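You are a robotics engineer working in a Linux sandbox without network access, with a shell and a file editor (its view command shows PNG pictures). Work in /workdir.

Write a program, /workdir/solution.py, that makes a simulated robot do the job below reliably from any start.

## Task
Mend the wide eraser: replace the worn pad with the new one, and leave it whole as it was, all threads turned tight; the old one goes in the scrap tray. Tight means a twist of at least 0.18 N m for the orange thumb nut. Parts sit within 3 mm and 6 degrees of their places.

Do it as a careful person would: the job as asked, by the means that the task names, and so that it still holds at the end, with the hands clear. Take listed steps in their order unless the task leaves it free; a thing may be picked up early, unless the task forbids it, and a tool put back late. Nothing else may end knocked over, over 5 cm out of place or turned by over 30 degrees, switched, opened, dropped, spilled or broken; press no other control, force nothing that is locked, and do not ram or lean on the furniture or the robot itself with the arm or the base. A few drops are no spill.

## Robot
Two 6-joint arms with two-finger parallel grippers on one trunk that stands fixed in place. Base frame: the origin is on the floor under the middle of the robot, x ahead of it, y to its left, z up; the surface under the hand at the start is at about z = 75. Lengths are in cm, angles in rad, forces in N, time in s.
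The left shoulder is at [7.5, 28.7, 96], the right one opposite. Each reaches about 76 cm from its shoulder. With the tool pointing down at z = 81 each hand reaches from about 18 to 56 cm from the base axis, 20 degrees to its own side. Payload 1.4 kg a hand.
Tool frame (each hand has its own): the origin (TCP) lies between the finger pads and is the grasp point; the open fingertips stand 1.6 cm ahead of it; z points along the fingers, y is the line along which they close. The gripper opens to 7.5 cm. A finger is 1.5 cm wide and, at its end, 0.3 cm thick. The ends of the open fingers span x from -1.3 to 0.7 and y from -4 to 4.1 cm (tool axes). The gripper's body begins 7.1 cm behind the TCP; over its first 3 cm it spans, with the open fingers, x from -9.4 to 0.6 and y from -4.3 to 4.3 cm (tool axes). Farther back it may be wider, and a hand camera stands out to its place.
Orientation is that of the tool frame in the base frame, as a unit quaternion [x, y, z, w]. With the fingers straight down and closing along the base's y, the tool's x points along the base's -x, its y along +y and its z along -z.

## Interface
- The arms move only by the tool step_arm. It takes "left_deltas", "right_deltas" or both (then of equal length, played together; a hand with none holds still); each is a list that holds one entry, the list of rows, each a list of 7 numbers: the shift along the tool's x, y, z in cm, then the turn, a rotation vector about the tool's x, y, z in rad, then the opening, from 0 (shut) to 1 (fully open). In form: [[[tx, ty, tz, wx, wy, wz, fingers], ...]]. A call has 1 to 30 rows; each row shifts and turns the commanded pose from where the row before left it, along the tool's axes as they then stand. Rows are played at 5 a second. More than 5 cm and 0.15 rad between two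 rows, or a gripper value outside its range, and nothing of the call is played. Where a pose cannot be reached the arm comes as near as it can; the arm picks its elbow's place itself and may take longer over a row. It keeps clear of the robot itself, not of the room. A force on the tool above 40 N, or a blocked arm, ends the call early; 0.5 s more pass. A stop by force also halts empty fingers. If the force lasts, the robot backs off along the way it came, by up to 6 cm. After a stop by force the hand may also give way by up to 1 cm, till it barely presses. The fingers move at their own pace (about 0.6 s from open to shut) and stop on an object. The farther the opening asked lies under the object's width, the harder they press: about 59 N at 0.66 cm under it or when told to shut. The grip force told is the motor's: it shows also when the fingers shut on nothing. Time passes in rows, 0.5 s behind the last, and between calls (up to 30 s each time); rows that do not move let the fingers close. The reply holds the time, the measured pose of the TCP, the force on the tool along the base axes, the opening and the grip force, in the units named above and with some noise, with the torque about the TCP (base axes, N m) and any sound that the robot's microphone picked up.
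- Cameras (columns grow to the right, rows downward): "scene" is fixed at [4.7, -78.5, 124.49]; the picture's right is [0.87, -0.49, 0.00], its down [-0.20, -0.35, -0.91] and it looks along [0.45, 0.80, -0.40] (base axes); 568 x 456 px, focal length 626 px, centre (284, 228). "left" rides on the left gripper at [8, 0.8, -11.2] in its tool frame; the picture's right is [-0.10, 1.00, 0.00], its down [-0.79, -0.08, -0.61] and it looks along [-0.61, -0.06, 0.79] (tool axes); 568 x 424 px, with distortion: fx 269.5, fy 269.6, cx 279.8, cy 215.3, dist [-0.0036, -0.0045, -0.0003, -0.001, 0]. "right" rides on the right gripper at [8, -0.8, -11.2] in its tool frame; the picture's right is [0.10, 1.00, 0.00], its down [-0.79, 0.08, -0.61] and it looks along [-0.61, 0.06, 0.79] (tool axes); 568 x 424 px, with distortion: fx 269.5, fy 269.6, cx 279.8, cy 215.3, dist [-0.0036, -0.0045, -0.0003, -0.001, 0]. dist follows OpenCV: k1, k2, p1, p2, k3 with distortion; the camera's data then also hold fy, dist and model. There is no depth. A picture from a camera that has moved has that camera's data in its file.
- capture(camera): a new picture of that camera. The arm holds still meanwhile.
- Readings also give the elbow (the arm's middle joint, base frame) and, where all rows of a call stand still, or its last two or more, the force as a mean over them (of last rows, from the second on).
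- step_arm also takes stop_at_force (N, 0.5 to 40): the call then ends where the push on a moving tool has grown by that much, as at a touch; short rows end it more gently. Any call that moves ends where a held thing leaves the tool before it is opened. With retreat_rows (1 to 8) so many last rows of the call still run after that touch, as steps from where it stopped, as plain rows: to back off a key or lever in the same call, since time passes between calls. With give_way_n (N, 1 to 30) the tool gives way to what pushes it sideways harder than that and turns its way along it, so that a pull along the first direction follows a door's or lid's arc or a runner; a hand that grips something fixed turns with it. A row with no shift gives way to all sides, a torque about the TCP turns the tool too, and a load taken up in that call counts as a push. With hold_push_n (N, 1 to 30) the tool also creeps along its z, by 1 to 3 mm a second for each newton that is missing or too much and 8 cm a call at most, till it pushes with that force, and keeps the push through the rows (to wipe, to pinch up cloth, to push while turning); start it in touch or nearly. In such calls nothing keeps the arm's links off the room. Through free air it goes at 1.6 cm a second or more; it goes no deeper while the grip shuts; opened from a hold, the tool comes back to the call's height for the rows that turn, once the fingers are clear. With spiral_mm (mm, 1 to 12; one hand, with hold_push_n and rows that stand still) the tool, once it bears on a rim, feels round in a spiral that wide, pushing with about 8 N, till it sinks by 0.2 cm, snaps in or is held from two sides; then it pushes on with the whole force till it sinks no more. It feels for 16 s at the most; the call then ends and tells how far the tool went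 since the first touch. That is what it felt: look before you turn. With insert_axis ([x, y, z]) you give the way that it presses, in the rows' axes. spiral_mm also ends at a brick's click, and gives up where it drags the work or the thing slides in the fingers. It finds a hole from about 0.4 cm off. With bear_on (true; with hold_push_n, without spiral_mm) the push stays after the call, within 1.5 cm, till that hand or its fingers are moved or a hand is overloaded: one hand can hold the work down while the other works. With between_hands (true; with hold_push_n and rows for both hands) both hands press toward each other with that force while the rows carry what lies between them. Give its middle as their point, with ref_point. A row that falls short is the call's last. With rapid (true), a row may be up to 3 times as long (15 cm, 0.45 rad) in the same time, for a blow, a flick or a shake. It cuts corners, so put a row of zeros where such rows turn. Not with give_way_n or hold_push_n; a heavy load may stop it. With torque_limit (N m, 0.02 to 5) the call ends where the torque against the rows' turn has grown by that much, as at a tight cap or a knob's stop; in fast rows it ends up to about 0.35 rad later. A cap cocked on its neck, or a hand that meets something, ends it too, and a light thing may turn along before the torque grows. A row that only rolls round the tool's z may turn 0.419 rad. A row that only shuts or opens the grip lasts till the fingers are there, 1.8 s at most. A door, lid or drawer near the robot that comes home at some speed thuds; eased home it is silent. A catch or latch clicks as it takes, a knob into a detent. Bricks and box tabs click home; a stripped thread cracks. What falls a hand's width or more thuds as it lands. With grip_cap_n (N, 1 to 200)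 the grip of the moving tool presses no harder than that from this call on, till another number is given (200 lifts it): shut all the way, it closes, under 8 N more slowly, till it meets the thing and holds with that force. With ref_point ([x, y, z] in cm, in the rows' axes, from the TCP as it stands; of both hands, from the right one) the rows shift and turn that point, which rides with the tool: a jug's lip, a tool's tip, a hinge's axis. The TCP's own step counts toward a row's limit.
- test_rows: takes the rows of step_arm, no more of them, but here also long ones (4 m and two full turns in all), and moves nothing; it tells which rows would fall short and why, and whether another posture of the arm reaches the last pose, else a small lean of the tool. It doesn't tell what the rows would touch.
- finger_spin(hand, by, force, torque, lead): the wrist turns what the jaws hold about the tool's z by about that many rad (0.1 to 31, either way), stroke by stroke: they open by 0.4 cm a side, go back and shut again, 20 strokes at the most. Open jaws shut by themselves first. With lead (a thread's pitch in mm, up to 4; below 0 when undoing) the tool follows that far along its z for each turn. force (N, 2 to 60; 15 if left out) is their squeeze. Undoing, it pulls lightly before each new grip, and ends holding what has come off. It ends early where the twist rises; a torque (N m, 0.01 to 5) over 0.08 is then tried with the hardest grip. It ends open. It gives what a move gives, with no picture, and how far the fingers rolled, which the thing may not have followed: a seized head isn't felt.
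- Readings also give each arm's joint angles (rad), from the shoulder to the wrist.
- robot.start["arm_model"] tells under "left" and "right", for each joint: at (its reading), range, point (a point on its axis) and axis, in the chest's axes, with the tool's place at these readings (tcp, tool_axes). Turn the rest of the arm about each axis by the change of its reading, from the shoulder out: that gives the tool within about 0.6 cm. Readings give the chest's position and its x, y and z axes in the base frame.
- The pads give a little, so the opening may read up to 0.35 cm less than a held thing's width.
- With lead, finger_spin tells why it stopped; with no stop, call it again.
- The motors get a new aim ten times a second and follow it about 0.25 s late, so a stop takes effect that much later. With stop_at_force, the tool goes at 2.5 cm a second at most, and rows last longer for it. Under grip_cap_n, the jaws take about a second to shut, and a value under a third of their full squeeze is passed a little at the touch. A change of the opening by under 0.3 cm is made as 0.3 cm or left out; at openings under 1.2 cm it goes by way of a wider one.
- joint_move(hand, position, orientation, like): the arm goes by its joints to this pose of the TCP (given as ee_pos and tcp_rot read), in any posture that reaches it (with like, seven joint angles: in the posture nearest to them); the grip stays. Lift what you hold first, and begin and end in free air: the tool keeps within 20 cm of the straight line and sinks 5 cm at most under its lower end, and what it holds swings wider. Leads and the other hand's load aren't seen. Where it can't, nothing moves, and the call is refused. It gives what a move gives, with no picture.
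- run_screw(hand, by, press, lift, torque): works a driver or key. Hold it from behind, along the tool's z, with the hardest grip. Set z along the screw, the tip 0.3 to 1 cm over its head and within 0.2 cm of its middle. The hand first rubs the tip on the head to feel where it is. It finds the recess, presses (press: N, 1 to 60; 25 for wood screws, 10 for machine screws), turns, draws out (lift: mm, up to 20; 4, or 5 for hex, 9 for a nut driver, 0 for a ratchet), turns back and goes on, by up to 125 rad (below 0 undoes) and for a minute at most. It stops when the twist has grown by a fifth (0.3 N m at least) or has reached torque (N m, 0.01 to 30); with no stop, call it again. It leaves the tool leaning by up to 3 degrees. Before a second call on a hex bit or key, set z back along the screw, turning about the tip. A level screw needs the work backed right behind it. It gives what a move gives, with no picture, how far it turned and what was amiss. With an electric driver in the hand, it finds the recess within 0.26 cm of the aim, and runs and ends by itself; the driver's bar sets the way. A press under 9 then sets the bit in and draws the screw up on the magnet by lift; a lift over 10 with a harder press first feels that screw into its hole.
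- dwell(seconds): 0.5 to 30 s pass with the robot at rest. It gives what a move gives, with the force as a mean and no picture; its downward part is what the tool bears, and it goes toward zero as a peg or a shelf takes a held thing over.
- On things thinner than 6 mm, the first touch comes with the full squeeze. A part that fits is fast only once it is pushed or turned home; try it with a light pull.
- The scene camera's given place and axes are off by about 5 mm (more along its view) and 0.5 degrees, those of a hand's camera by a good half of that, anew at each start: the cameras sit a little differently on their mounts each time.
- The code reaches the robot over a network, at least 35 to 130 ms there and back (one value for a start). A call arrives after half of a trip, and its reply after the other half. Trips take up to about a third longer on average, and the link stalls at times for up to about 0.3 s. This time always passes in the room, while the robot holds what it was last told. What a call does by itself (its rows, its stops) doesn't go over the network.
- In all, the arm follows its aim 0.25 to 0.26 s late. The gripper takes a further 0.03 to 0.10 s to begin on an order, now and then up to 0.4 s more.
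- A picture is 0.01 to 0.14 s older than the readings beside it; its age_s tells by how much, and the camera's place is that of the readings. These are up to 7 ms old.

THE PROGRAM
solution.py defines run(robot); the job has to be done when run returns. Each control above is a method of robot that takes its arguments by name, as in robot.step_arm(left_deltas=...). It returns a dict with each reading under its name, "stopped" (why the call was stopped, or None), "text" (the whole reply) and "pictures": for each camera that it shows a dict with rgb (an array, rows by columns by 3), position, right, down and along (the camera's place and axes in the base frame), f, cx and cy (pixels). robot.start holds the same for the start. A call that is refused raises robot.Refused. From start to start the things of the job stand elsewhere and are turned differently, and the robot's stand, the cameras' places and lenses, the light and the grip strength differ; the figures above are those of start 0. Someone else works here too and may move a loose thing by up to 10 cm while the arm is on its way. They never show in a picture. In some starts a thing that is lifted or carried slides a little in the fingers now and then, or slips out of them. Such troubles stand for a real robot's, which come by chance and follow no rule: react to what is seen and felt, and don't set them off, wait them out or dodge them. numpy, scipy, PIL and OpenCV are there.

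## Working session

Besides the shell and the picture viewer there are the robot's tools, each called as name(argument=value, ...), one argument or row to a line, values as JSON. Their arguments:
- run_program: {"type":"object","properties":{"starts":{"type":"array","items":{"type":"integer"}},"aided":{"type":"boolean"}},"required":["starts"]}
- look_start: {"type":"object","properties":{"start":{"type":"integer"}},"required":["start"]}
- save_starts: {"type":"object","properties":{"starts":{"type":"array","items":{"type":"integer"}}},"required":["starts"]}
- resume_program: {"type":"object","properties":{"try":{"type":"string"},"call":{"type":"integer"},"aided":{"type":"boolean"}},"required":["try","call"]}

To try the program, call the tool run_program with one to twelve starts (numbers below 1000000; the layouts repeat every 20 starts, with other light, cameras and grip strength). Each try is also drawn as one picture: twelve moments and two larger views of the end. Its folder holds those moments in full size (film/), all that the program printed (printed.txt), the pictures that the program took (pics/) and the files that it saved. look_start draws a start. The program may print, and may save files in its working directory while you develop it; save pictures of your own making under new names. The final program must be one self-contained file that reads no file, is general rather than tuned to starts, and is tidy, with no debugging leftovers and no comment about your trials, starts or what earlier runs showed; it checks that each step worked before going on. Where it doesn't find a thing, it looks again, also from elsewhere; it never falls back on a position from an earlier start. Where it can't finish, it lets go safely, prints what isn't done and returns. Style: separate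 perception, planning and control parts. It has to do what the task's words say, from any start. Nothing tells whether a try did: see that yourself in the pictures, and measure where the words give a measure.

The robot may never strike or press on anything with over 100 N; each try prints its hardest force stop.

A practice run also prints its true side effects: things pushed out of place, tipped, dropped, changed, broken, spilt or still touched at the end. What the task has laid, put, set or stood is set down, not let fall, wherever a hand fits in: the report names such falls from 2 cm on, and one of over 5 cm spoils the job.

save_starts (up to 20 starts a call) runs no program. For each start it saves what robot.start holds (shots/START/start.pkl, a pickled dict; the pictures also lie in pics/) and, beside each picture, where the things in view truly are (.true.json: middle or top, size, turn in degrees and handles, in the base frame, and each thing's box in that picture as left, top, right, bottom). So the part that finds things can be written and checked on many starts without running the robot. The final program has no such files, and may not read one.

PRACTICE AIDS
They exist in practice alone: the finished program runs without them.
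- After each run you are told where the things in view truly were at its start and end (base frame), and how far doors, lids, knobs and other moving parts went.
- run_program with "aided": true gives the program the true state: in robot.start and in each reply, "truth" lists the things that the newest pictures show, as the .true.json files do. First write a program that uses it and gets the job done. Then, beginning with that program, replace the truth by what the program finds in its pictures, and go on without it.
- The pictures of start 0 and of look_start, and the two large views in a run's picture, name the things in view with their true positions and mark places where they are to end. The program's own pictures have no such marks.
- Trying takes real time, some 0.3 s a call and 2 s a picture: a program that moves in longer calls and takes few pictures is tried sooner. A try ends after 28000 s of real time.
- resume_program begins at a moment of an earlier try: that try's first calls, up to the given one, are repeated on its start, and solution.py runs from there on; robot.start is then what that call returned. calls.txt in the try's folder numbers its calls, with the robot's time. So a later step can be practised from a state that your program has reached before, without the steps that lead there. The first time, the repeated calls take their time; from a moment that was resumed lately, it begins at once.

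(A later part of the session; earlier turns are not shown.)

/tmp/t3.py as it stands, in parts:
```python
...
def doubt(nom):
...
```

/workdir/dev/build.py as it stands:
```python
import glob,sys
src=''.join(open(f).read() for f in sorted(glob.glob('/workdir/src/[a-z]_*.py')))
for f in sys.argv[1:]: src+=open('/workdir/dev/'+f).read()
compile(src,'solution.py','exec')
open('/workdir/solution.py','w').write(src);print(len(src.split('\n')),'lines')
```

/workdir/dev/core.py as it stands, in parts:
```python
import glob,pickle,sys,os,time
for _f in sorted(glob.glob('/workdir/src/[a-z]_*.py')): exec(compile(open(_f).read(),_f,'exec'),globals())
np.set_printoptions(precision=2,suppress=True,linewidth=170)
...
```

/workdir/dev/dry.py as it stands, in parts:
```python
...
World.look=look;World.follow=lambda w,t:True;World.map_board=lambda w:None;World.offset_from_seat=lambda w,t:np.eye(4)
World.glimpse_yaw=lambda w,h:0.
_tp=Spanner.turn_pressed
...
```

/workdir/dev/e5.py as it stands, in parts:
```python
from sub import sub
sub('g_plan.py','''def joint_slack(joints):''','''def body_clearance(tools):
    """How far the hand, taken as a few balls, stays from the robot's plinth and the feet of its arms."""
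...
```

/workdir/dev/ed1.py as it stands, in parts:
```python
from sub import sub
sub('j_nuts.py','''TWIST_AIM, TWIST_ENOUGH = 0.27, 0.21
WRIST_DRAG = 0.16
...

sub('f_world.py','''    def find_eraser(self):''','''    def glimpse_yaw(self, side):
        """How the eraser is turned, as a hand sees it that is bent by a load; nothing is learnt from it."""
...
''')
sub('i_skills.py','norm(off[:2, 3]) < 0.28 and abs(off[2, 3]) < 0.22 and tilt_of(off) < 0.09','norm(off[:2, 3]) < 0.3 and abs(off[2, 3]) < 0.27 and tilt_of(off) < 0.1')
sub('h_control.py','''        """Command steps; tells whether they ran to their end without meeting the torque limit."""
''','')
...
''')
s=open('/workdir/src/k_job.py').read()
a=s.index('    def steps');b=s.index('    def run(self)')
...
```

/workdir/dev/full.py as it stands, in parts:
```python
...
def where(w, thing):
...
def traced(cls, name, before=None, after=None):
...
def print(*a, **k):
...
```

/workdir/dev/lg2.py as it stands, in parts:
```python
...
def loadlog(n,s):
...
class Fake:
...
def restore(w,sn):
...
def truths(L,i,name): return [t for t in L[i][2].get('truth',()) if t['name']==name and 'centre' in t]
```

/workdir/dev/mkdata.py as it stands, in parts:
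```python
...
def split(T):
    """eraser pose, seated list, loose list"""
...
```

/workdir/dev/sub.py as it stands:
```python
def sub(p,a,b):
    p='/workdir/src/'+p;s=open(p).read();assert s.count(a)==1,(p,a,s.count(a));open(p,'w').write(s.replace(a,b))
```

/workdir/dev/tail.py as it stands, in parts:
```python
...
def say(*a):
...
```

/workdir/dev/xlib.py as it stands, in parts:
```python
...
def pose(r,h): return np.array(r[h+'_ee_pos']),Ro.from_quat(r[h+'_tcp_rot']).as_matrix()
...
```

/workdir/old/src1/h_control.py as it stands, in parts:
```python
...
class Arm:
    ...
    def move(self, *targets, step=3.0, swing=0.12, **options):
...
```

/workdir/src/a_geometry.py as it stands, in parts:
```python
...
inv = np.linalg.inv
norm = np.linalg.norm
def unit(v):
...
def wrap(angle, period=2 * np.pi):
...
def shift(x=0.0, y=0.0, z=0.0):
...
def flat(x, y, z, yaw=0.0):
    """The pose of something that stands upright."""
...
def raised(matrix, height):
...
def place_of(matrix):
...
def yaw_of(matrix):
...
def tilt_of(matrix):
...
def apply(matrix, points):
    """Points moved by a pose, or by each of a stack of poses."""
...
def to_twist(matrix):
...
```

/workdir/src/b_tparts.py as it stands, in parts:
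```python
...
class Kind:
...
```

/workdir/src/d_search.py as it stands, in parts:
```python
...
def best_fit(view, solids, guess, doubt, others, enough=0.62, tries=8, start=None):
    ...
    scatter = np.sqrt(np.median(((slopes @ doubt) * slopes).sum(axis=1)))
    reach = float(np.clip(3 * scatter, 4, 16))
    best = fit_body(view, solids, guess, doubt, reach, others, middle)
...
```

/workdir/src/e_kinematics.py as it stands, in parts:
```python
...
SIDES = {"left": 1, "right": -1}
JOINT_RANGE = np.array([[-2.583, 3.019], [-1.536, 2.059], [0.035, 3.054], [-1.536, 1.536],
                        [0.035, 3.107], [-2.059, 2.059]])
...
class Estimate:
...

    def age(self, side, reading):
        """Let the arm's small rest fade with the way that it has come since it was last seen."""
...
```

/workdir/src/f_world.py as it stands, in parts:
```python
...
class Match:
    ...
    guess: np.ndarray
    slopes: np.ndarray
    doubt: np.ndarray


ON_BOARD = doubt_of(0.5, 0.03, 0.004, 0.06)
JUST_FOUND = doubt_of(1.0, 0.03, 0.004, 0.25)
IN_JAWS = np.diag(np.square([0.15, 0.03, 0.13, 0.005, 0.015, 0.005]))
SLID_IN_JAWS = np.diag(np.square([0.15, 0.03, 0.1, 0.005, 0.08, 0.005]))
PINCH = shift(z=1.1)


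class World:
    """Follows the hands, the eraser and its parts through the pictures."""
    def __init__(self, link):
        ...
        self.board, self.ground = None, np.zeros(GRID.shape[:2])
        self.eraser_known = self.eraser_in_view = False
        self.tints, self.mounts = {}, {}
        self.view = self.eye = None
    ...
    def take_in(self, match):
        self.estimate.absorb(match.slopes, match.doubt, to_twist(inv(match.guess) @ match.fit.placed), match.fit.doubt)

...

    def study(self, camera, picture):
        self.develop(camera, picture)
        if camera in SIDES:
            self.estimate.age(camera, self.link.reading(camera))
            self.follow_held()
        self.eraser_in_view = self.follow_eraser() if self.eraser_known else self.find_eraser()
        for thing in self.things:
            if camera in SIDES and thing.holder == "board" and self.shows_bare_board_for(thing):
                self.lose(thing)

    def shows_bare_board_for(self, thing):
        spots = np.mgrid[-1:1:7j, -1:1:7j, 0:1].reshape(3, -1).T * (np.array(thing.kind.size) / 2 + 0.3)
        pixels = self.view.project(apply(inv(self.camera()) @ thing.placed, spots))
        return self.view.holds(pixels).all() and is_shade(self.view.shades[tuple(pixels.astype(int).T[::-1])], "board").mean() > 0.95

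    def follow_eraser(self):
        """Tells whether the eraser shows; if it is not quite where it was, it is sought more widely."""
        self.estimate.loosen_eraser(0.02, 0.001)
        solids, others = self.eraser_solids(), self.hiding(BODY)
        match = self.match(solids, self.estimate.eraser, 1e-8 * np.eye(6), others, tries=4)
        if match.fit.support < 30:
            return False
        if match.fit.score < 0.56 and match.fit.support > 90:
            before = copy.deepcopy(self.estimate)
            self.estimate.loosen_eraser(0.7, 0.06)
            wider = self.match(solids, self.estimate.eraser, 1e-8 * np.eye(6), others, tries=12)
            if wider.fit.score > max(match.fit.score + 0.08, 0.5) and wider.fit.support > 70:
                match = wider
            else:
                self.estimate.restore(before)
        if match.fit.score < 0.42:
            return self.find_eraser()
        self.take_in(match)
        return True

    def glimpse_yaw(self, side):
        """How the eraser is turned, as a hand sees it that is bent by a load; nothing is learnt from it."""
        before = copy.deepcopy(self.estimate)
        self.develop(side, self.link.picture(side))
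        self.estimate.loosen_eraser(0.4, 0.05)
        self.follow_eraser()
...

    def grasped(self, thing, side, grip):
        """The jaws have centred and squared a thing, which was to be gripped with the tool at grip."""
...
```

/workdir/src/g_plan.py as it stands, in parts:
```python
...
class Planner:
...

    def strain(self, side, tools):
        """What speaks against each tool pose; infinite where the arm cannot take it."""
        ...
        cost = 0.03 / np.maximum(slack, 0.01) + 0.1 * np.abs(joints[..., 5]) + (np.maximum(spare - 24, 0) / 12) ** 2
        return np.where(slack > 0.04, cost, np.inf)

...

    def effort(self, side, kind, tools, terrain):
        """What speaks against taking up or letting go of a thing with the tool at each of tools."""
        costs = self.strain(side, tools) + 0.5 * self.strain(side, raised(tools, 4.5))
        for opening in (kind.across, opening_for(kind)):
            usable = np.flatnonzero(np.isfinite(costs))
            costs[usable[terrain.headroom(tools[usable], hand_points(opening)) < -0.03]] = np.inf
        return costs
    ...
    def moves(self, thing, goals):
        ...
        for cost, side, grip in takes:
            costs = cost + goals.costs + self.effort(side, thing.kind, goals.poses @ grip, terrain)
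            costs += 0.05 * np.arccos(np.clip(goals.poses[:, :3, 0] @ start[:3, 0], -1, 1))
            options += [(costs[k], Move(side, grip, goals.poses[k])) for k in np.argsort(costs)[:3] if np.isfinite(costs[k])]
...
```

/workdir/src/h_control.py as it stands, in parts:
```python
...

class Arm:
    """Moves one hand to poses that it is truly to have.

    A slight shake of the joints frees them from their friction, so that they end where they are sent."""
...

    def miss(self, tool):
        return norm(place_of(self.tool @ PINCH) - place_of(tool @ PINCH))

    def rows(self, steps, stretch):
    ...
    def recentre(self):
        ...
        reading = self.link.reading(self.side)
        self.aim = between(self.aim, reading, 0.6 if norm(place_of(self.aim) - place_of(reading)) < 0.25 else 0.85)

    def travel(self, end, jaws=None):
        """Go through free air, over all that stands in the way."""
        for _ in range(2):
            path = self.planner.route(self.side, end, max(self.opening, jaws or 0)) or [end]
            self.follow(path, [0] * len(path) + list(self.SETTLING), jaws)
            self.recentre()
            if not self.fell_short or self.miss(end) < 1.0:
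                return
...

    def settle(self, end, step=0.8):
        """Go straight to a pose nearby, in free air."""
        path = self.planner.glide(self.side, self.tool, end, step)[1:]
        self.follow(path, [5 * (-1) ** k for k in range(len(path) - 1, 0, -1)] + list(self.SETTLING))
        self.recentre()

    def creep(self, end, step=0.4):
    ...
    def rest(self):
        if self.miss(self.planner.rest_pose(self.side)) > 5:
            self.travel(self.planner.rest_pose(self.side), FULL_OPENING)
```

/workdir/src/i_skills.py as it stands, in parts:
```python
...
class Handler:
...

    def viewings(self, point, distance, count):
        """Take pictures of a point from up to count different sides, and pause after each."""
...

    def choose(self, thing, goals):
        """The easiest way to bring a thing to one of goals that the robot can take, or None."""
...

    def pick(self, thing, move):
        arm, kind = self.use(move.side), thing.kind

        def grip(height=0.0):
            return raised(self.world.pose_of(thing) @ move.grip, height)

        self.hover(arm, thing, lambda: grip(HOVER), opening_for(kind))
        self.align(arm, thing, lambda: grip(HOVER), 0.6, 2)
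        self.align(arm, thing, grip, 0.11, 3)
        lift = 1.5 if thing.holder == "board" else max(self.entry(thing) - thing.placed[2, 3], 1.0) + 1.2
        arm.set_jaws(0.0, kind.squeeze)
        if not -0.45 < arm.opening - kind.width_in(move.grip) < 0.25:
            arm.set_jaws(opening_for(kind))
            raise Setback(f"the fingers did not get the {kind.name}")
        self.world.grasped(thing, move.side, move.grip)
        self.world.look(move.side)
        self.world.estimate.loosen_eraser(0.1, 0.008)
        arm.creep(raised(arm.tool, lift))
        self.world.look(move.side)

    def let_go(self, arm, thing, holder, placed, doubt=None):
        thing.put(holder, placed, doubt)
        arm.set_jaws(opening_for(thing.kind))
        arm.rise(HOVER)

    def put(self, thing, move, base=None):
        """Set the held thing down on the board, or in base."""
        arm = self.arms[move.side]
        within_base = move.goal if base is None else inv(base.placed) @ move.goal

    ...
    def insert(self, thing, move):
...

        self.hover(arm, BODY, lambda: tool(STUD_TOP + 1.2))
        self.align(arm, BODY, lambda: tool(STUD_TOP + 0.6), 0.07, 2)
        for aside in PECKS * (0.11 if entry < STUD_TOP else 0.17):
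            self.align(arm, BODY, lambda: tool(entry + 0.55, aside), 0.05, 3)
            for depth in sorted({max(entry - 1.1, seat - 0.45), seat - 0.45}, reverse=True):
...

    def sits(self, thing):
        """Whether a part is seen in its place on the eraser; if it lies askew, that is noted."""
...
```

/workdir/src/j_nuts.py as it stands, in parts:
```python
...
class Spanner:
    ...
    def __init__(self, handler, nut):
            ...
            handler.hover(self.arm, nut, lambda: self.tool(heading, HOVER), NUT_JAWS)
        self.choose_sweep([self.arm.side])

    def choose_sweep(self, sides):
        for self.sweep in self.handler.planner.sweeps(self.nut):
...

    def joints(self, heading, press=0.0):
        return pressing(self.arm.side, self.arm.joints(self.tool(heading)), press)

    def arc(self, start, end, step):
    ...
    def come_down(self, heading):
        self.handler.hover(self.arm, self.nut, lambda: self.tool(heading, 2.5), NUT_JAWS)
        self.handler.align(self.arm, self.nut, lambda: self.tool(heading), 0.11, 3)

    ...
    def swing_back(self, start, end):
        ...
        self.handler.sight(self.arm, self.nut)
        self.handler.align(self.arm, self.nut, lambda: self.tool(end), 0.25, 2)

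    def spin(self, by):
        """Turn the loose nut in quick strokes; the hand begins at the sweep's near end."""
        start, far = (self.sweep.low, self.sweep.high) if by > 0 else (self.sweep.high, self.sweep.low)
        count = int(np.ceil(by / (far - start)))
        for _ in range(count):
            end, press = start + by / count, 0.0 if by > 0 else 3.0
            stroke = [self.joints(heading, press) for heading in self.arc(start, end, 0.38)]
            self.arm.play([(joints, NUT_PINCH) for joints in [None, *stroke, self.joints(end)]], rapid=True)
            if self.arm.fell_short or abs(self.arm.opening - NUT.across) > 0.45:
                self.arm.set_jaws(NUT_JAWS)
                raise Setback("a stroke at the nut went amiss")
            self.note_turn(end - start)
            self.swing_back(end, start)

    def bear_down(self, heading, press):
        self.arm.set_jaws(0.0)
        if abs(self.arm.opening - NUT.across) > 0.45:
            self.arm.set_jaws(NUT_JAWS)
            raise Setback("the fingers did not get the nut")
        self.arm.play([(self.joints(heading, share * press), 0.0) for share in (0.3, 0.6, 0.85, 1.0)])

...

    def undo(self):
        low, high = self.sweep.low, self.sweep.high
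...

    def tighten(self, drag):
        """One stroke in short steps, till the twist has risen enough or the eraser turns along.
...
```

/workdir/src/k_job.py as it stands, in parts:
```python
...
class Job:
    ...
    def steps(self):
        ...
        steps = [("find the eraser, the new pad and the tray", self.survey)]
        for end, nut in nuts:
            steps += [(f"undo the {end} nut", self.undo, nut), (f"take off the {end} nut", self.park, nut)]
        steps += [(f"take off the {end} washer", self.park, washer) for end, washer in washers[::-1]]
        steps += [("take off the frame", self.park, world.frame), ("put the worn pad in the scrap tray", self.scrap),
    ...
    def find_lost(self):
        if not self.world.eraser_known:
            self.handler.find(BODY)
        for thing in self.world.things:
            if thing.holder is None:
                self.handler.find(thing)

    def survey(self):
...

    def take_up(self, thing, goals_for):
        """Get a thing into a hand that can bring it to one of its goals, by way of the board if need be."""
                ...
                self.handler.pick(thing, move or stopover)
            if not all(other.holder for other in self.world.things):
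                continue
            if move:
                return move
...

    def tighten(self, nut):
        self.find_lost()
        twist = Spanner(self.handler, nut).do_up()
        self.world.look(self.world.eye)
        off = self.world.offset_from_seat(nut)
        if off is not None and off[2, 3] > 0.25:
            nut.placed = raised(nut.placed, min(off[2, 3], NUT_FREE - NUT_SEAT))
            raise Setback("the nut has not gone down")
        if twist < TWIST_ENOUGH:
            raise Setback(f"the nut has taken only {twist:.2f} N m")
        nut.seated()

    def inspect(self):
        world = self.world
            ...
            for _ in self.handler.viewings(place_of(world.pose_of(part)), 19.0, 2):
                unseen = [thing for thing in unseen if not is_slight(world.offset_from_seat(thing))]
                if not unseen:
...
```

```bash
cd /workdir/dev; cat > u3.py <<'E'
from lg2 import *
import re
for s in (9,2):
    L,S=loadlog(19,s);w=World(Link(Fake(L)));out=[]
    sc={int(m[1]):m[2] for m in re.finditer(r'#(\d+) t\d+ look .*?(\d\.\d\d/\d+)',open('/workdir/runs/019_start%d/log.txt'%s).read())}
    for (k,i),v in S.items():
        if k!='before': continue
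        restore(w,v[0]);cam=list(L[i][2]['pictures'])[0]
        if cam=='scene': continue
        w.eye=cam;w.estimate.age(cam,w.link.reading(cam))
        g,sl=w.estimate.linearise(lambda st:inv(w.camera(st))@w.estimate.eraser(st));D=sl@w.estimate.doubt@sl.T
        out.append((np.sqrt(np.trace(D[:2,:2])),i,cam[0],sc.get(i)))
    a=np.array([o[0] for o in out]);print(s,np.percentile(a,[5,25,50,75,90,95]).round(2),' '.join('%d%s:%.2f,%s'%(i,c,x,q) for x,i,c,q in out if x>.5))
E
./py u3.py; grep -n "def carried" -A8 ../src/a_geometry.py; grep -n "def doubt_of" -A5 ../src/*.py; grep -n "^def cast" -A14 ../src/b_solids.py
```

```text
9 [0.04 0.14 0.29 0.43 0.61 0.65] 1l:70.75,0.83/406 2r:2.69,0.48/561 7l:0.67,0.82/697 11r:0.61,0.00/0 111l:0.61,0.23/320 120l:0.61,0.25/337 129l:0.61,0.26/340 138l:0.61,0.25/322 147l:0.60,0.26/333 156l:0.60,0.27/344
2 [0.04 0.05 0.12 0.18 0.29 0.29] 1l:70.82,0.76/439 2r:3.01,0.83/294 7l:1.08,0.71/476 11r:0.59,0.69/594 549l:0.73,0.73/259 673l:0.73,0.80/384
101:def carried(doubt, placed):
102-    """A frame's doubt as that of a second frame, which is placed in the first."""
103-    back = inv(placed)
104-    slopes = np.kron(np.eye(2), back[:3, :3])
105-    slopes[:3, 3:] = np.cross(place_of(back), back[:3, :3].T).T
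106-    return slopes @ doubt @ slopes.T
../src/a_geometry.py:96:def doubt_of(sideways, upward, tilt, yaw):
../src/a_geometry.py-97-    """The covariance of a pose, as a twist in its own frame."""
../src/a_geometry.py-98-    return np.diag(np.square([sideways, sideways, upward, tilt, tilt, yaw]))
../src/a_geometry.py-99-
../src/a_geometry.py-100-
../src/a_geometry.py-101-def carried(doubt, placed):
152:def cast(bodies, rays):
153-    """How far rays from the camera go to each solid of bodies, given as (solids, pose) pairs."""
154-    depths = []
155-    for solids, placed in bodies:
156-        eye, ways = place_of(inv(placed)), rays @ placed[:3, :3]
157-        depths += [solid.depths(eye, ways) for solid in solids]
158-    return np.array(depths)
```

```bash
cd /workdir && cp -r src src_019 && cd dev && cat > e1.py <<'E'
from sub import sub
import re
def between_(p,a,b,new):
    p='/workdir/src/'+p;s=open(p).read();i=s.index(a);j=s.index(b,i);open(p,'w').write(s[:i]+new+s[j:])
W='f_world.py'
sub(W,'''    slopes: np.ndarray
    doubt: np.ndarray

''','''    slopes: np.ndarray
    doubt: np.ndarray

    @property
    def change(self):
        return to_twist(inv(self.guess) @ self.fit.placed)

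    @property
    def surprise(self):
        return np.sqrt(self.change @ np.linalg.solve(self.doubt, self.change))

''')
sub(W,'self.eraser_known = self.eraser_in_view = False','self.eraser_known = self.eraser_in_view = False\n        self.missed_by = None')
sub(W,'match.doubt, to_twist(inv(match.guess) @ match.fit.placed), match.fit.doubt)','match.doubt, match.change, match.fit.doubt)')
between_(W,'    def study(','    def grasped(','''    def study(self, camera, picture):
        self.develop(camera, picture)
        if camera in SIDES:
            self.estimate.age(camera, self.link.reading(camera))
            self.follow_held()
        self.eraser_in_view = self.follow_eraser() if self.eraser_known else self.find_eraser(0.58)
        if self.eraser_in_view:
            self.eraser_known, self.missed_by = True, None
        for thing in self.things:
            if camera in SIDES and thing.holder == "board" and self.shows_bare_board_for(thing) and not self.follow(thing):
                self.lose(thing)

    def shows_bare_board_for(self, thing):
        spots = np.mgrid[-1:1:9j, -1:1:9j, 0:1].reshape(3, -1).T * (np.array(thing.kind.size) / 2 + 0.6)
        seen = apply(inv(self.camera()) @ thing.placed, spots)
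        pixels, distances = self.view.project(seen), norm(seen, axis=1)
        if seen[:, 2].min() < 5 or distances.max() > 35 or not self.view.holds(pixels).all():
            return False
        bare = is_shade(self.view.shades[tuple(pixels.astype(int).T[::-1])], "board")
        return (bare & (cast(self.hiding(thing), unit(seen)).min(axis=0) > distances)).mean() > 0.96

    def match_eraser(self, **options):
        return self.match(self.eraser_solids(), self.estimate.eraser, 1e-8 * np.eye(6), self.hiding(BODY), **options)

    def follow_eraser(self):
        """Tells whether the eraser shows clearly; if it is not quite where it was, it is sought more widely."""
        self.estimate.loosen_eraser(0.02, 0.001)
        match, before = self.match_eraser(tries=4), copy.deepcopy(self.estimate)
        score, support, spread = match.fit.score, match.fit.support, np.sqrt(np.trace(match.doubt[:2, :2]))
        if score < 0.56 and support > 90:
            self.estimate.loosen_eraser(0.7, 0.06)
            wider = self.match_eraser(tries=12)
            if wider.fit.score > max(score + 0.08, 0.52) and wider.fit.support > 70:
                self.take_in(wider)
                return True
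            self.estimate.restore(before)
        if score < 0.52 and support > 30 and self.find_eraser(max(score + 0.12, 0.52)):
            return True
        if score > np.interp(spread, (0.3, 0.7, 1.5), (0.36, 0.44, 0.55)) and support > 30:
            self.take_in(match)
            return True
        if self.eye in SIDES and support > 100 and (score < 0.3 or spread > 0.8):
            self.missed_by = self.eye
        return False

    def find_eraser(self, least):
        """Search the whole picture for a fit of the eraser that scores at least so much."""
        before, found = copy.deepcopy(self.estimate), []
        for place in likely_places(self.view, self.camera(), BODY, self.hiding(BODY), 2):
            for along in (0.0, -2.0, 2.0):
                half_turns = np.round((yaw_of(before.eraser()) - yaw_of(place)) / np.pi)
                self.estimate.set_eraser(place @ flat(along, 0, 0, np.pi * half_turns), 1.5, 0.1)
                match = self.match_eraser(tries=4)
                if match.fit.score > least and match.fit.support > 120:
                    self.take_in(match)
                    found.append((match.fit, copy.deepcopy(self.estimate)))
                self.estimate.restore(before)
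        if not found:
            return False
        fit, afresh = max(found, key=lambda entry: entry[0].merit)
        match = self.match_eraser(tries=0, start=fit.placed) if self.eraser_known else None
        if match and match.fit.score > fit.score - 0.04 and match.surprise < 4.5:
            self.take_in(match)
        else:
            self.estimate.restore(afresh)
            self.estimate.loosen_eraser(0.3, 0.01)
            self.estimate.loosen_feet(0.5 * self.eraser_known)
        return True

    def glimpse_yaw(self, side):
        """How the eraser is turned, as a hand sees it that is bent by a load; nothing is learnt from it."""
        before = copy.deepcopy(self.estimate)
        self.develop(side, self.link.picture(side))
        self.estimate.loosen_eraser(0.4, 0.05)
        self.follow_eraser()
        yaw = self.estimate.state[Estimate.ERASER][2]
        self.estimate.restore(before)
        return yaw

    def look_after_lift(self, side, earlier):
        """Like look; but it tells if the eraser has come up too, that is, still shows as it did earlier."""
        picture, held = self.link.picture(side), self.held_by(side)
        self.develop(side, picture)
        doubt = carried(doubt_of(0.15, 0.15, 0.07, 0.03), inv(held.placed) @ self.mounts[side] @ earlier)
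        hanging = best_fit(self.view, self.eraser_solids(), earlier, doubt, self.hiding(BODY), tries=4)
        risen = (self.camera() @ hanging.placed @ held.seat)[2, 3] - (self.eraser @ held.seat)[2, 3]
        if risen > 0.6 and hanging.support > 60 and hanging.score > max(self.match_eraser(tries=4).fit.score + 0.1, 0.4):
            return True
        self.study(side, picture)
        return False

''')
sub('e_kinematics.py','''    def age(''','''    def loosen_feet(self, sideways):
        feet = np.concatenate([self.slots(side)[self.FOOT][:2] for side in SIDES])
        self.doubt[feet, feet] += sideways ** 2

    def age(''')
sub('e_kinematics.py','[-1.536, 2.059], [0.035','[-0.33, 2.059], [0.035')
sub('d_search.py','reach = float(np.clip(3 * scatter, 4, 16))','reach = float(np.clip(3 * scatter, 4, 16 if start is None else 4))')
E
./py e1.py; cat core.py | head -20; cat > rp.py <<'E'
from lg2 import *
_m=World.match
def match(w,*a,**k):
    m=_m(w,*a,**k);F.append('%.2f/%d'%(m.fit.score,m.fit.support));return m
World.match=match;F=[]
n,s=map(int,sys.argv[1:3]);L,S=loadlog(n,s);w=World(Link(Fake(L)))
for grp in sys.argv[3:]:
    idx=list(map(int,grp.split(',')))
    for k,i in enumerate(idx):
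        e=copy.deepcopy(w.estimate);restore(w,S[('before',i)][0])
        if k: w.estimate=e
        F.clear();t0=time.time();w.study(*picture(L,i));b=truths(L,i,'wide eraser body')
        print(i,w.eye,w.eraser_in_view,w.missed_by,w.estimate.state[34:36].round(2),round(np.degrees(w.estimate.state[36]),1),b and (b[0]['centre'][:2],b[0]['yaw']),' '.join(F),'%.1fs'%(time.time()-t0))
E
./py rp.py 19 9 1,2,3,7,11 111 120; sed -n 205,222p ../runs/019_start1/log.txt | cut -c1-150
```

```text
import glob,pickle,sys,os,time
for _f in sorted(glob.glob('/workdir/src/[a-z]_*.py')): exec(compile(open(_f).read(),_f,'exec'),globals())
np.set_printoptions(precision=2,suppress=True,linewidth=170)
sys.path.insert(0,'/workdir/dev')
from mont import mont,lab
def load(n): return pickle.load(open(glob.glob('/workdir/runs/%03d_*'%n)[0]+'/log.pkl','rb'))
def read_tool(r,h): return pose(r[h+'_ee_pos'],Rotation.from_quat(r[h+'_tcp_rot']).as_matrix())
def draw(view,items,s=3,crop=None,pad=15):
    im=cv2.convertScaleAbs(view.rgb[:,:,::-1],alpha=110/view.rgb.mean());im=cv2.resize(im,None,fx=s,fy=s,interpolation=cv2.INTER_CUBIC)
    allp=[]
    for o,placed in items:
        if not len(o.points): continue
        px=o.in_picture(view,placed)[0];a=agreement(view,o,placed);allp.append(px)
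        for p,v in zip(px,a):
            q=np.round((p+.5)*s-.5).astype(int);im[max(q[1],0):q[1]+2,max(q[0],0):q[0]+2]=(0,255,0) if v>.45 else (255,0,255)
    if crop=='auto' and allp:
        a=np.vstack(allp);crop=[*np.maximum(a.min(0)-pad,0).astype(int),*(a.max(0)+pad).astype(int)]
    if crop is not None and crop!='auto': im=im[int(crop[1]*s):int(crop[3]*s),int(crop[0]*s):int(crop[2]*s)]
    return im
1 left True None [49.93 -3.07] 62.5 ([47.2, -6.1], -128.0) 0.83/406 0.83/404 0.82/405 0.83/405 0.83/404 0.62/335 1.1s
2 right True None [47.38 -5.55] 54.1 ([47.2, -6.1], -128.0) 0.48/561 0.48/581 0.83/635 0.83/635 0.83/635 0.48/624 0.42/645 0.83/635 0.83/635 2.9s
3 scene True None [47.67 -6.11] 52.5 ([47.2, -6.1], -128.0) 0.78/799 0.1s
7 left True None [47.78 -6.28] 52.4 ([47.2, -6.1], -128.0) 0.82/699 0.1s
11 right False None [47.78 -6.28] 52.4 ([47.2, -6.1], -128.0) 0.00/0 0.0s
111 left False left [47.8  -7.95] 58.1 ([48.1, -6.4], -123.0) 0.23/320 0.20/314 0.09/618 0.10/558 0.10/672 0.11/500 0.14/492 0.12/541 3.5s
120 left False left [47.83 -7.92] 58.1 ([48.1, -6.4], -123.0) 0.25/337 0.26/338 0.09/692 0.09/588 0.10/673 0.11/507 0.13/506 0.11/545 3.7s
 pick frame right tilt 0.00 hd 1.34 goal [ 29.63 -11.08  78.5 ]
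  #275 t464 look right True E 29.65 -11.08 76.8 true ([29.9, -11.3], -103.0) 0.45/379 0.46/381 cpu 1.0
   follow frame True 0.45/379 0.46/381 0.81/332 | board est [ 37.59 -10.97] rel [ 1.92 -7.71  0.  ] yaw 0.2 tilt 0.0 true [37.9, -11.2] yaw -103.0 til
  #277 t468 look right True E 29.65 -11.08 76.9 true ([29.9, -11.3], -103.0) 0.44/225 0.45/226 cpu 0.8
   follow frame True 0.44/225 0.45/226 0.75/280 | board est [ 37.56 -10.97] rel [ 1.9  -7.67  0.  ] yaw -0.1 tilt 0.0 true [37.9, -11.2] yaw -103.0 ti
  #279 t470 look right True E 29.66 -11.08 76.9 true ([29.9, -11.3], -103.0) 0.44/240 0.45/239 cpu 0.9
     held right est [ 37.53 -10.92] rel [ 1.93 -7.63 -0.08] yaw -0.1 tilt 0.1 true [37.8, -11.2] yaw -103.0 tilt 0 z 0.0 rel [ 1.87 -7.68]
   #280 crept miss [-0.16 -0.05 -0.52] F [2.4, 1.8, -2.6]
  #281 t473 look right True E 29.69 -11.08 77.1 true ([29.9, -11.3], -103.0) 0.44/267 0.44/267 cpu 1.3
     held right est [ 37.35 -10.97] rel [ 1.82 -7.44  0.86] yaw -0.3 tilt 0.4 true [37.6, -11.3] yaw -103.0 tilt 1 z 0.9 rel [ 1.73 -7.5 ]
 picked o 5.25 right est [ 37.35 -10.97] rel [ 1.82 -7.44  0.86] yaw -0.3 tilt 0.4 true [37.6, -11.3] yaw -103.0 tilt 1 z 0.9 rel [ 1.73 -7.5 ]
  #283 t478 look right True E 29.66 -11.08 77.1 true ([29.9, -11.3], -103.0) 0.45/227 0.47/219 cpu 0.9
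     held right est [ 29.65 -10.95] rel [0.12 0.04 6.72] yaw 0.0 tilt 0.6 true [29.9, -11.3] yaw -103.0 tilt 1 z 6.7 rel [-0.  0.]
  #285 t481 look right False E 29.66 -11.08 77.1 true ([29.9, -11.3], -103.0) 0.40/183 0.41/180 0.42/153 0.34/174 0.47/108 cpu 2.5
     held right est [ 29.6  -11.08] rel [-0.01  0.06  6.32] yaw 0.0 tilt 0.0 true [29.8, -11.4] yaw -102.0 tilt 0 z 6.3 rel [-0.12  0.07]
!! While trying to put on the frame: the eraser is not where it was.
 find eraser
  #288 t487 look right False E 29.66 -11.08 77.1 true ([29.9, -11.3], -103.0) 0.59/312 0.59/312 0.51/216 0.30/323 0.39/342 cpu 1.9
```

```bash
cd /workdir/dev && cat >> sub.py <<'E'
def between_(p,a,b,new):
    p='/workdir/src/'+p;s=open(p).read();i=s.index(a);j=s.index(b,i) if b else len(s);open(p,'w').write(s[:i]+new+s[j:])
E
cat > e2.py <<'E'
from sub import *
C='h_control.py';K='i_skills.py';N='j_nuts.py';J='k_job.py';P='g_plan.py'
sub(C,'''    def miss(self, tool):
        return norm(place_of(self.tool @ PINCH) - place_of(tool @ PINCH))
''','''    def is_at(self, tool, aside, upright=None):
        miss = place_of(self.tool @ PINCH) - place_of(tool @ PINCH)
        return norm(miss[:2]) < aside and abs(miss[2]) < (upright or aside)
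''')
sub(C,'''        """Go through free air, over all that stands in the way."""
''','''        """Go through free air, over all that stands in the way."""
        if self.jaws < self.opening - 0.1 and not self.world.held_by(self.side):
            self.set_jaws(min(self.opening + 1.8, FULL_OPENING))
''')
sub(C,'self.miss(end) < 1.0','self.is_at(end, 1.0)')
sub(C,'''    def settle(self, end, step=0.8):
        """Go straight to a pose nearby, in free air."""
        path = self.planner.glide(self.side, self.tool, end, step)[1:]
        self.follow(path, [5 * (-1) ** k for k in range(len(path) - 1, 0, -1)] + list(self.SETTLING))
        self.recentre()
''','''    def settle(self, end, aside, upright):
        """Go straight to a pose nearby, in free air, and do so again while the hand ends too far off."""
        for _ in range(4):
            path = self.planner.glide(self.side, self.tool, end, 0.8)[1:]
            self.follow(path, [5 * (-1) ** k for k in range(len(path) - 1, 0, -1)] + list(self.SETTLING))
            self.recentre()
            if self.is_at(end, aside, upright):
                return
''')
sub(C,'0.6 if norm(place_of(self.aim) - place_of(reading)) < 0.25 else 0.85','0.5 if norm(place_of(self.aim) - place_of(reading)) < 0.35 else 0.8')
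sub(C,'if self.miss(self.planner.rest_pose(self.side)) > 5:','if not self.is_at(self.planner.rest_pose(self.side), 5.0):')

sub(P,'''    def strain(self, side, tools):''','''    def strain(self, side, tools, margin=0.04):''')
sub(P,'np.where(slack > 0.04, cost, np.inf)','np.where(slack > margin, cost, np.inf)')
sub(P,'''    def effort(self, side, kind, tools, terrain):
        """What speaks against taking up or letting go of a thing with the tool at each of tools."""
        costs = self.strain(side, tools) + 0.5 * self.strain(side, raised(tools, 4.5))
''','''    def effort(self, side, kind, tools, terrain, lenient=False):
        """What speaks against taking up or letting go of a thing with the tool at each of tools."""
        margin, graze = (0.0, 0.45) if lenient else (0.04, 0.03)
        costs = self.strain(side, tools, margin) + 0.5 * self.strain(side, raised(tools, 4.5), margin)
''')
sub(P,'hand_points(opening)) < -0.03]]','hand_points(opening)) < -graze]]')
sub(P,'costs = cost + goals.costs + self.effort(side, thing.kind, goals.poses @ grip, terrain)\n','costs = cost + goals.costs + self.effort(side, thing.kind, goals.poses @ grip, terrain, thing.holder in SIDES)\n')

between_(K,'    def viewings(','    def choose(','''    def viewings(self, point, distance, count, sides=SIDES):
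        """Take pictures of a point from up to count different sides, and pause after each."""
        used = []
        for side, tool in self.planner.viewpoints(point, distance, sides):
            if len(used) < count and all(abs(wrap(heading_of(tool) - heading)) > 0.7 for heading in used):
                arm = self.use(side)
                if arm.can_take(tool):
                    used.append(heading_of(tool))
                    arm.travel(tool, FULL_OPENING)
                    self.world.look(side)
                    yield

    def find(self, thing):
        """With empty hands, look for a thing (with BODY, the eraser) where it last was, and then all over the board."""
        world = self.world
        for other in world.things:
            self.set_down(other)
        last = thing.placed if thing is not BODY else world.eraser if world.eraser_known else None
        sides = [world.missed_by] if thing is BODY and world.missed_by else SIDES
        spots = [] if last is None else [(np.array([*last[:2, 3], BOARD_Z]), 24.0, 2, sides)]
        spots += [(apply(world.board, (along, 0, 0))[0], 32.0, 2) for along in (-12, 12, -28, 28, 0)]
        for spot in spots:
            if any(world.eraser_in_view if thing is BODY else world.follow(thing) for _ in self.viewings(*spot)):
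                return
        raise Setback(f"the {(thing if thing is BODY else thing.kind).name} is nowhere to be seen")

    def sight(self, arm, thing):
        """Look at a thing that should be in view."""
        self.world.look(arm.side)
        if thing is BODY or thing.holder == "eraser":
            if self.world.missed_by:
                raise Setback("the eraser is not where it was")
        elif not self.world.follow(thing):
            self.world.lose(thing)
            raise Setback(f"the {thing.kind.name} is not where it was")

    def hover(self, arm, thing, tool_for, jaws=None):
        """Bring the hand to a pose that is tied to a thing, and look whether that is still where it was."""
        planned = tool_for()
        arm.travel(planned, jaws)
        self.sight(arm, thing)
        self.expect(planned, tool_for())

    def align(self, arm, thing, tool_for, within, tries):
        """Correct the hand till it is, as seen, within so much to the side and in height."""
        for _ in range(tries):
            planned = tool_for()
            if arm.is_at(planned, *within):
                return
            arm.settle(planned, *within)
            self.sight(arm, thing)
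            self.expect(planned, tool_for())

    @staticmethod
    def expect(planned, needed):
        change = to_twist(inv(planned) @ needed)
        if norm(change[:3]) > 2.5 or norm(change[3:]) > 0.2:
            raise Setback("a thing lies elsewhere than was planned for")

''')
between_(K,'    def pick(','    def let_go(','''    def pick(self, thing, move):
        arm, world, kind, built_in = self.use(move.side), self.world, thing.kind, thing.holder == "eraser"

        def grip(height=0.1 * built_in):
            return raised(world.pose_of(thing) @ move.grip, height)

        self.hover(arm, thing, lambda: grip(HOVER), opening_for(kind))
        self.align(arm, thing, lambda: grip(HOVER), (0.5, 1.0), 2)
        self.align(arm, thing, grip, (0.14, 0.09), 3)
        arm.set_jaws(0.0, kind.squeeze)
        if not -0.45 < arm.opening - kind.width_in(move.grip) < 0.06:
            arm.set_jaws(opening_for(kind))
            raise Setback(f"the fingers did not get the {kind.name}")
        placed, low = thing.placed, arm.tool
        world.grasped(thing, move.side, move.grip)
        world.estimate.loosen_eraser(0.1, 0.008)
        world.look(move.side)
        earlier = inv(world.camera()) @ world.eraser
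        world.estimate.loosen_eraser(0.1, 0.008)
        arm.creep(raised(arm.tool, max(self.entry(thing) - placed[2, 3], 1.0) + 1.3 if built_in else 1.8))
        if not built_in:
            world.look(move.side)
        elif world.look_after_lift(move.side, earlier):
            arm.creep(raised(low, -0.2))
            self.let_go(arm, thing, "eraser", placed)
            world.estimate.loosen_eraser(1.0, 0.1)
            raise Stuck(f"the eraser came up with the {kind.name}")

''')
sub(C,'''

class Arm:''','''

class Stuck(Setback):
    """A part did not come off."""


class Arm:''')
sub(K,'tool(STUD_TOP + 0.6), 0.07, 2)','tool(STUD_TOP + 0.65), (0.08, 0.25), 3)')
sub(K,'tool(entry + 0.55, aside), 0.05, 3)','tool(entry + 0.55, aside), (0.06, 0.25), 3)')
sub(K,'lambda: tool(STUD_TOP + 1.2))','lambda: tool(STUD_TOP + 1.5))')
between_(K,'    def sits(',None,'''    def offsets(self, thing):
        """How a part lies against its place: in the newest picture, and then from other sides."""
        yield self.world.offset_from_seat(thing)
        for _ in self.viewings(place_of(self.world.pose_of(thing)), 19.0, 3):
            yield self.world.offset_from_seat(thing)

    def sits(self, thing):
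        """Whether a part is seen in its place on the eraser; if it lies askew, that is noted."""
        askew = None
        for off in self.offsets(thing):
            if is_slight(off, 0.42):
                return True
            askew = askew if off is None else off
        if askew is None:
            self.world.lose(thing)
        else:
            thing.placed = thing.placed @ askew
        return False


def is_slight(off, height):
    return off is not None and norm(off[:2, 3]) < 0.3 and abs(off[2, 3]) < height and tilt_of(off) < 0.1
''')

sub(N,'''        self.choose_sweep([self.arm.side])
''','''        self.choose_sweep([self.arm.side])
        self.home = place_of(self.world.eraser @ nut.seat)
''')
sub(N,'''    def joints(self, heading, press=0.0):
        return pressing(self.arm.side, self.arm.joints(self.tool(heading)), press)
''','''    def joints(self, heading, press=0.0, aside=(0, 0, 0)):
        return pressing(self.arm.side, self.arm.joints(pose(aside) @ self.tool(heading)), press)
''')
sub(N,'self.tool(heading), 0.11, 3)','self.tool(heading), (0.14, 0.12), 3)')
sub(N,'self.tool(end), 0.25, 2)','self.tool(end), (0.25, 0.2), 2)')
between_(N,'    def spin(','    def bear_down(','''    def spin(self, by):
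        """Turn the loose nut in quick strokes, which also draw the eraser back if it has wandered.

        The hand begins at the sweep's near end. A stroke that goes amiss counts only if it tightens."""
        start, far = (self.sweep.low, self.sweep.high) if by > 0 else (self.sweep.high, self.sweep.low)
        count = int(np.ceil(by / (far - start)))
        for _ in range(count):
            end, press = start + by / count, 0.0 if by > 0 else 3.0
            back = 0.6 * (self.home - place_of(self.world.eraser @ self.nut.seat))
            back *= min(1.0, 0.5 / max(norm(back), 1e-6))
            stroke = [self.joints(heading, press, back * (heading - start) / (end - start)) for heading in self.arc(start, end, 0.38)]
            self.note_turn(min(end - start, 0))
            self.arm.play([(joints, NUT_PINCH) for joints in [None, *stroke, stroke[-1]]], rapid=True)
            if self.arm.fell_short or abs(self.arm.opening - NUT.across) > 0.45:
                self.arm.set_jaws(NUT_JAWS)
                raise Setback("a stroke at the nut went amiss")
            self.note_turn(max(end - start, 0))
            self.swing_back(end, start)

''')
sub(J,'''        for end, nut in nuts:
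            steps += [(f"undo the {end} nut", self.undo, nut), (f"take off the {end} nut", self.park, nut)]
''','''        steps += [(f"take off the {end} nut", self.unscrew, nut) for end, nut in nuts]
''')
sub(J,'''        if not self.world.eraser_known:
            self.handler.find(BODY)
        for thing in self.world.things:
            if thing.holder is None:
                self.handler.find(thing)
''','''        """Look for what is not where it was; with a full hand, only for what cannot wait."""
        world = self.world
        if world.missed_by:
            self.handler.find(BODY)
        for thing in world.things:
            if thing.holder is None and (thing is world.tray or not any(map(world.held_by, SIDES))):
                self.handler.find(thing)
''')
between_(J,'    def undo(','    def take_up(','''    def unscrew(self, nut):
        self.find_lost()
        if nut.holder == "eraser" and nut.placed[2, 3] < NUT_FREE and norm((nut.placed - nut.seat)[:2, 3]) < 0.01:
            Spanner(self.handler, nut).undo()
        try:
            self.park(nut)
        except Stuck:
            nut.placed = shift(nut.seat[0, 3], 0, NUT_FREE - 2 * THREAD_PITCH)
            raise

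''')
sub(J,'''            if not all(other.holder for other in self.world.things):
                continue
''','')
between_(J,'    def tighten(','    def inspect(','''    def tighten(self, nut):
        self.find_lost()
        twist = Spanner(self.handler, nut).do_up()
        if twist < TWIST_ENOUGH:
            raise Setback(f"the nut has taken only {twist:.2f} N m")
        nut.seated()
        self.world.look(self.world.eye)
        if not any(is_slight(off, 0.3) for off in self.handler.offsets(nut)):
            raise Setback("the nut is not seen to have gone down")

''')
sub(J,'is_slight(world.offset_from_seat(thing))','is_slight(world.offset_from_seat(thing), 0.3)')
E
./py e2.py; ./py plan.py 0 1 2 3 4 5 6 7 8 9 > /tmp/p1.txt & cd /workdir/dev; sleep 2; ./py plan.py 10 11 12 13 14 15 16 17 18 19 > /tmp/p2.txt; wait; cat /tmp/p1.txt /tmp/p2.txt
```

```text
0 res1 [l 0.17 3.8] nL0.17 wL0.00 [r 0.00 4.0] nR0.00 wR0.00 fR0.17 oR0.17 pL0.33 fR0.17 wR0.00 nR0.00 wL0.00 nL0.17 2s
1 res1 [r 0.00 4.0] nR0.00 wR0.00 [r 0.00 3.4] nR0.00 wR0.00 fR0.00 oR0.00 pL0.00 fR0.00 wR0.00 nR0.00 wR0.00 nR0.00 2s
2 res1 [l 0.00 4.0] nL0.17 wL0.00 [l 0.17 3.8] nL0.00 wL0.17 fL0.00 oL0.48 pL0.00 fL0.00 wL0.17 nL0.00 wL0.00 nL0.00 2s
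3 res1 [l 0.00 4.0] nL0.00 wL0.00 [r 0.00 4.0] nR0.00 wR0.00 fL0.00 oR0.17 pL0.00 fL0.00 wR0.00 nR0.00 wL0.00 nL0.00 2s
4 res1 [l 0.00 4.0] nL0.00 wL0.00 [r 0.00 4.0] nR0.00 wR0.00 fL0.00 oR0.33 pL0.00 fL0.00 wR0.00 nR0.00 wL0.00 nL0.00 2s
5 res1 [l 0.00 4.0] nL0.00 wL0.17 [r 0.00 4.0] nR0.00 wR0.00 fR0.17 oR0.00 pR0.00 fR0.17 wR0.00 nR0.00 wL0.17 nL0.00 2s
6 res1 [l 0.00 4.0] nL0.00 wL0.00 [r 0.00 4.0] nR0.00 wR0.00 fL0.00 oR0.33 pL0.00 fL0.00 wR0.00 nR0.00 wL0.00 nL0.00 2s
7 res1 [l 0.00 4.0] nL0.00 wL0.00 [l 0.00 2.5] nR0.00 wR0.00 fL0.00 oR0.17 pL0.00 fL0.00 wR0.00 nR0.00 wL0.00 nL0.00 2s
8 res1 [l 0.17 3.8] nL0.17 wL0.17 [r 0.00 4.0] nR0.00 wR0.00 fR0.00 oR0.00 pL0.48 fR0.00 wR0.00 nR0.00 wL0.17 nL0.17 2s
9 res1 [l 0.62 2.2] nL0.48 wR0.48 [r 0.00 4.0] nR0.00 wR0.00 fR0.17 oR0.17 relayL0.48 pR0.33 fR0.17 wR0.00 nR0.00 wR0.48 nL0.48 2s
10 res1 [l 0.00 4.0] nL0.00 wL0.00 [l 0.48 2.4] nL0.33 wL0.33 fL0.00 oL0.62 pL0.00 fL0.00 wL0.33 nL0.33 wL0.00 nL0.00 2s
11 res1 [r 0.33 2.6] nR0.33 wR0.00 [r 0.00 4.0] nR0.00 wR0.00 fR0.00 oR0.00 pR0.00 fR0.00 wR0.00 nR0.00 wR0.00 nR0.33 2s
12 res1 [l 0.00 4.0] nL0.00 wL0.00 [r 0.00 4.0] nR0.00 wR0.17 fL0.00 oR0.17 pL0.00 fL0.00 wR0.17 nR0.00 wL0.00 nL0.00 2s
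13 res1 [l 0.00 4.0] nL0.00 wL0.00 [l 0.00 4.0] nR0.00 wR0.00 fL0.00 oR0.17 pL0.00 fL0.00 wR0.00 nR0.00 wL0.00 nL0.00 2s
14 res1 [l 0.00 4.0] nL0.00 wL0.00 [r 0.00 3.1] nL0.00 wR0.00 fR0.00 oR0.00 pL0.00 fR0.00 wR0.00 nL0.00 wL0.00 nL0.00 2s
15 res1 [r 0.00 4.0] nR0.00 wL0.00 [r 0.00 4.0] nR0.00 wR0.00 fR0.00 oR0.00 pL0.17 fR0.00 wR0.00 nR0.00 wL0.00 nR0.00 2s
16 res1 [l -0.33 2.1] nL0.33 wL0.00 [l 0.00 4.0] nL0.00 wL0.00 fL0.00 oL0.00 pL0.00 fL0.00 wL0.00 nL0.00 wL0.00 nL0.33 1s
17 res1 [l 0.00 4.0] nL0.00 wL0.00 [l 0.17 3.8] nL0.17 wL0.00 fL0.00 oL0.62 pL0.00 fL0.00 wL0.00 nL0.17 wL0.00 nL0.00 2s
18 res1 [l 0.00 4.0] nL0.00 wL0.00 [r 0.17 3.8] nL0.33 wR0.00 fL0.00 oR0.00 pL0.00 fL0.00 wR0.00 nL0.33 wL0.00 nL0.00 2s
19 res1 [l 0.00 4.0] nL0.00 wL0.00 [l 0.00 4.0] nL0.00 wL0.00 fL0.00 oL0.48 pL0.00 fL0.00 wL0.00 nL0.00 wL0.00 nL0.00 2s
```

```bash
cd /workdir/dev && sed -i 's/^World.glimpse_yaw=lambda w,h:0\./World.glimpse_yaw=lambda w,h:0.;World.look_after_lift=lambda w,h,e:False/' dry.py && (./py dry.py 9 16 & ./py dry.py 10 0; wait) 2>&1 | tail -20
cat > /tmp/ins.txt <<'E'
traced(World, 'look_after_lift', None, lambda s, r, *a: r and '   CAME ALONG')
_best_fit = best_fit
def best_fit(view, solids, guess, doubt, others, *a, **k):
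    f = _best_fit(view, solids, guess, doubt, others, *a, **k)
    if sys._getframe(1).f_code.co_name == 'look_after_lift': say('   hanging %.2f/%d' % (f.score, f.support))
    return f
E
sed -i "/^_print = print/{
e cat /tmp/ins.txt
}" full.py; ./py build.py tail.py full.py; cat > rep.py <<'E'
import sys,glob,re
n=int(sys.argv[1])
for d in sorted(glob.glob('/workdir/runs/%03d_*'%n)):
    L=open(d+'/log.txt').read().split('\n');last=[l for l in L if l.startswith('==')][-1]
    print(d[-14:],last[:16],'unclear',sum(' look ' in l and ' False E' in l and not '/0 ' in l for l in L),'finds',sum(l.startswith(' find') for l in L),'TW',[l[7:] for l in L if l.startswith(' TWIST') and '0.000' not in l])
    for i,l in enumerate(L):
        if re.search(r'^!!|step_arm:|LOSE|CAME|Traceback',l) and 'is mended' not in l: print('   ',i+1,l[:190])
E
```

```text
The eraser is mended.
10 t 771 calls 389 pics 163 cpu 8
The eraser is mended.
9 t 819 calls 409 pics 172 cpu 8
The eraser is mended.
16 t 786 calls 399 pics 167 cpu 8
The eraser is mended.
0 t 784 calls 371 pics 150 cpu 8
2250 lines
```

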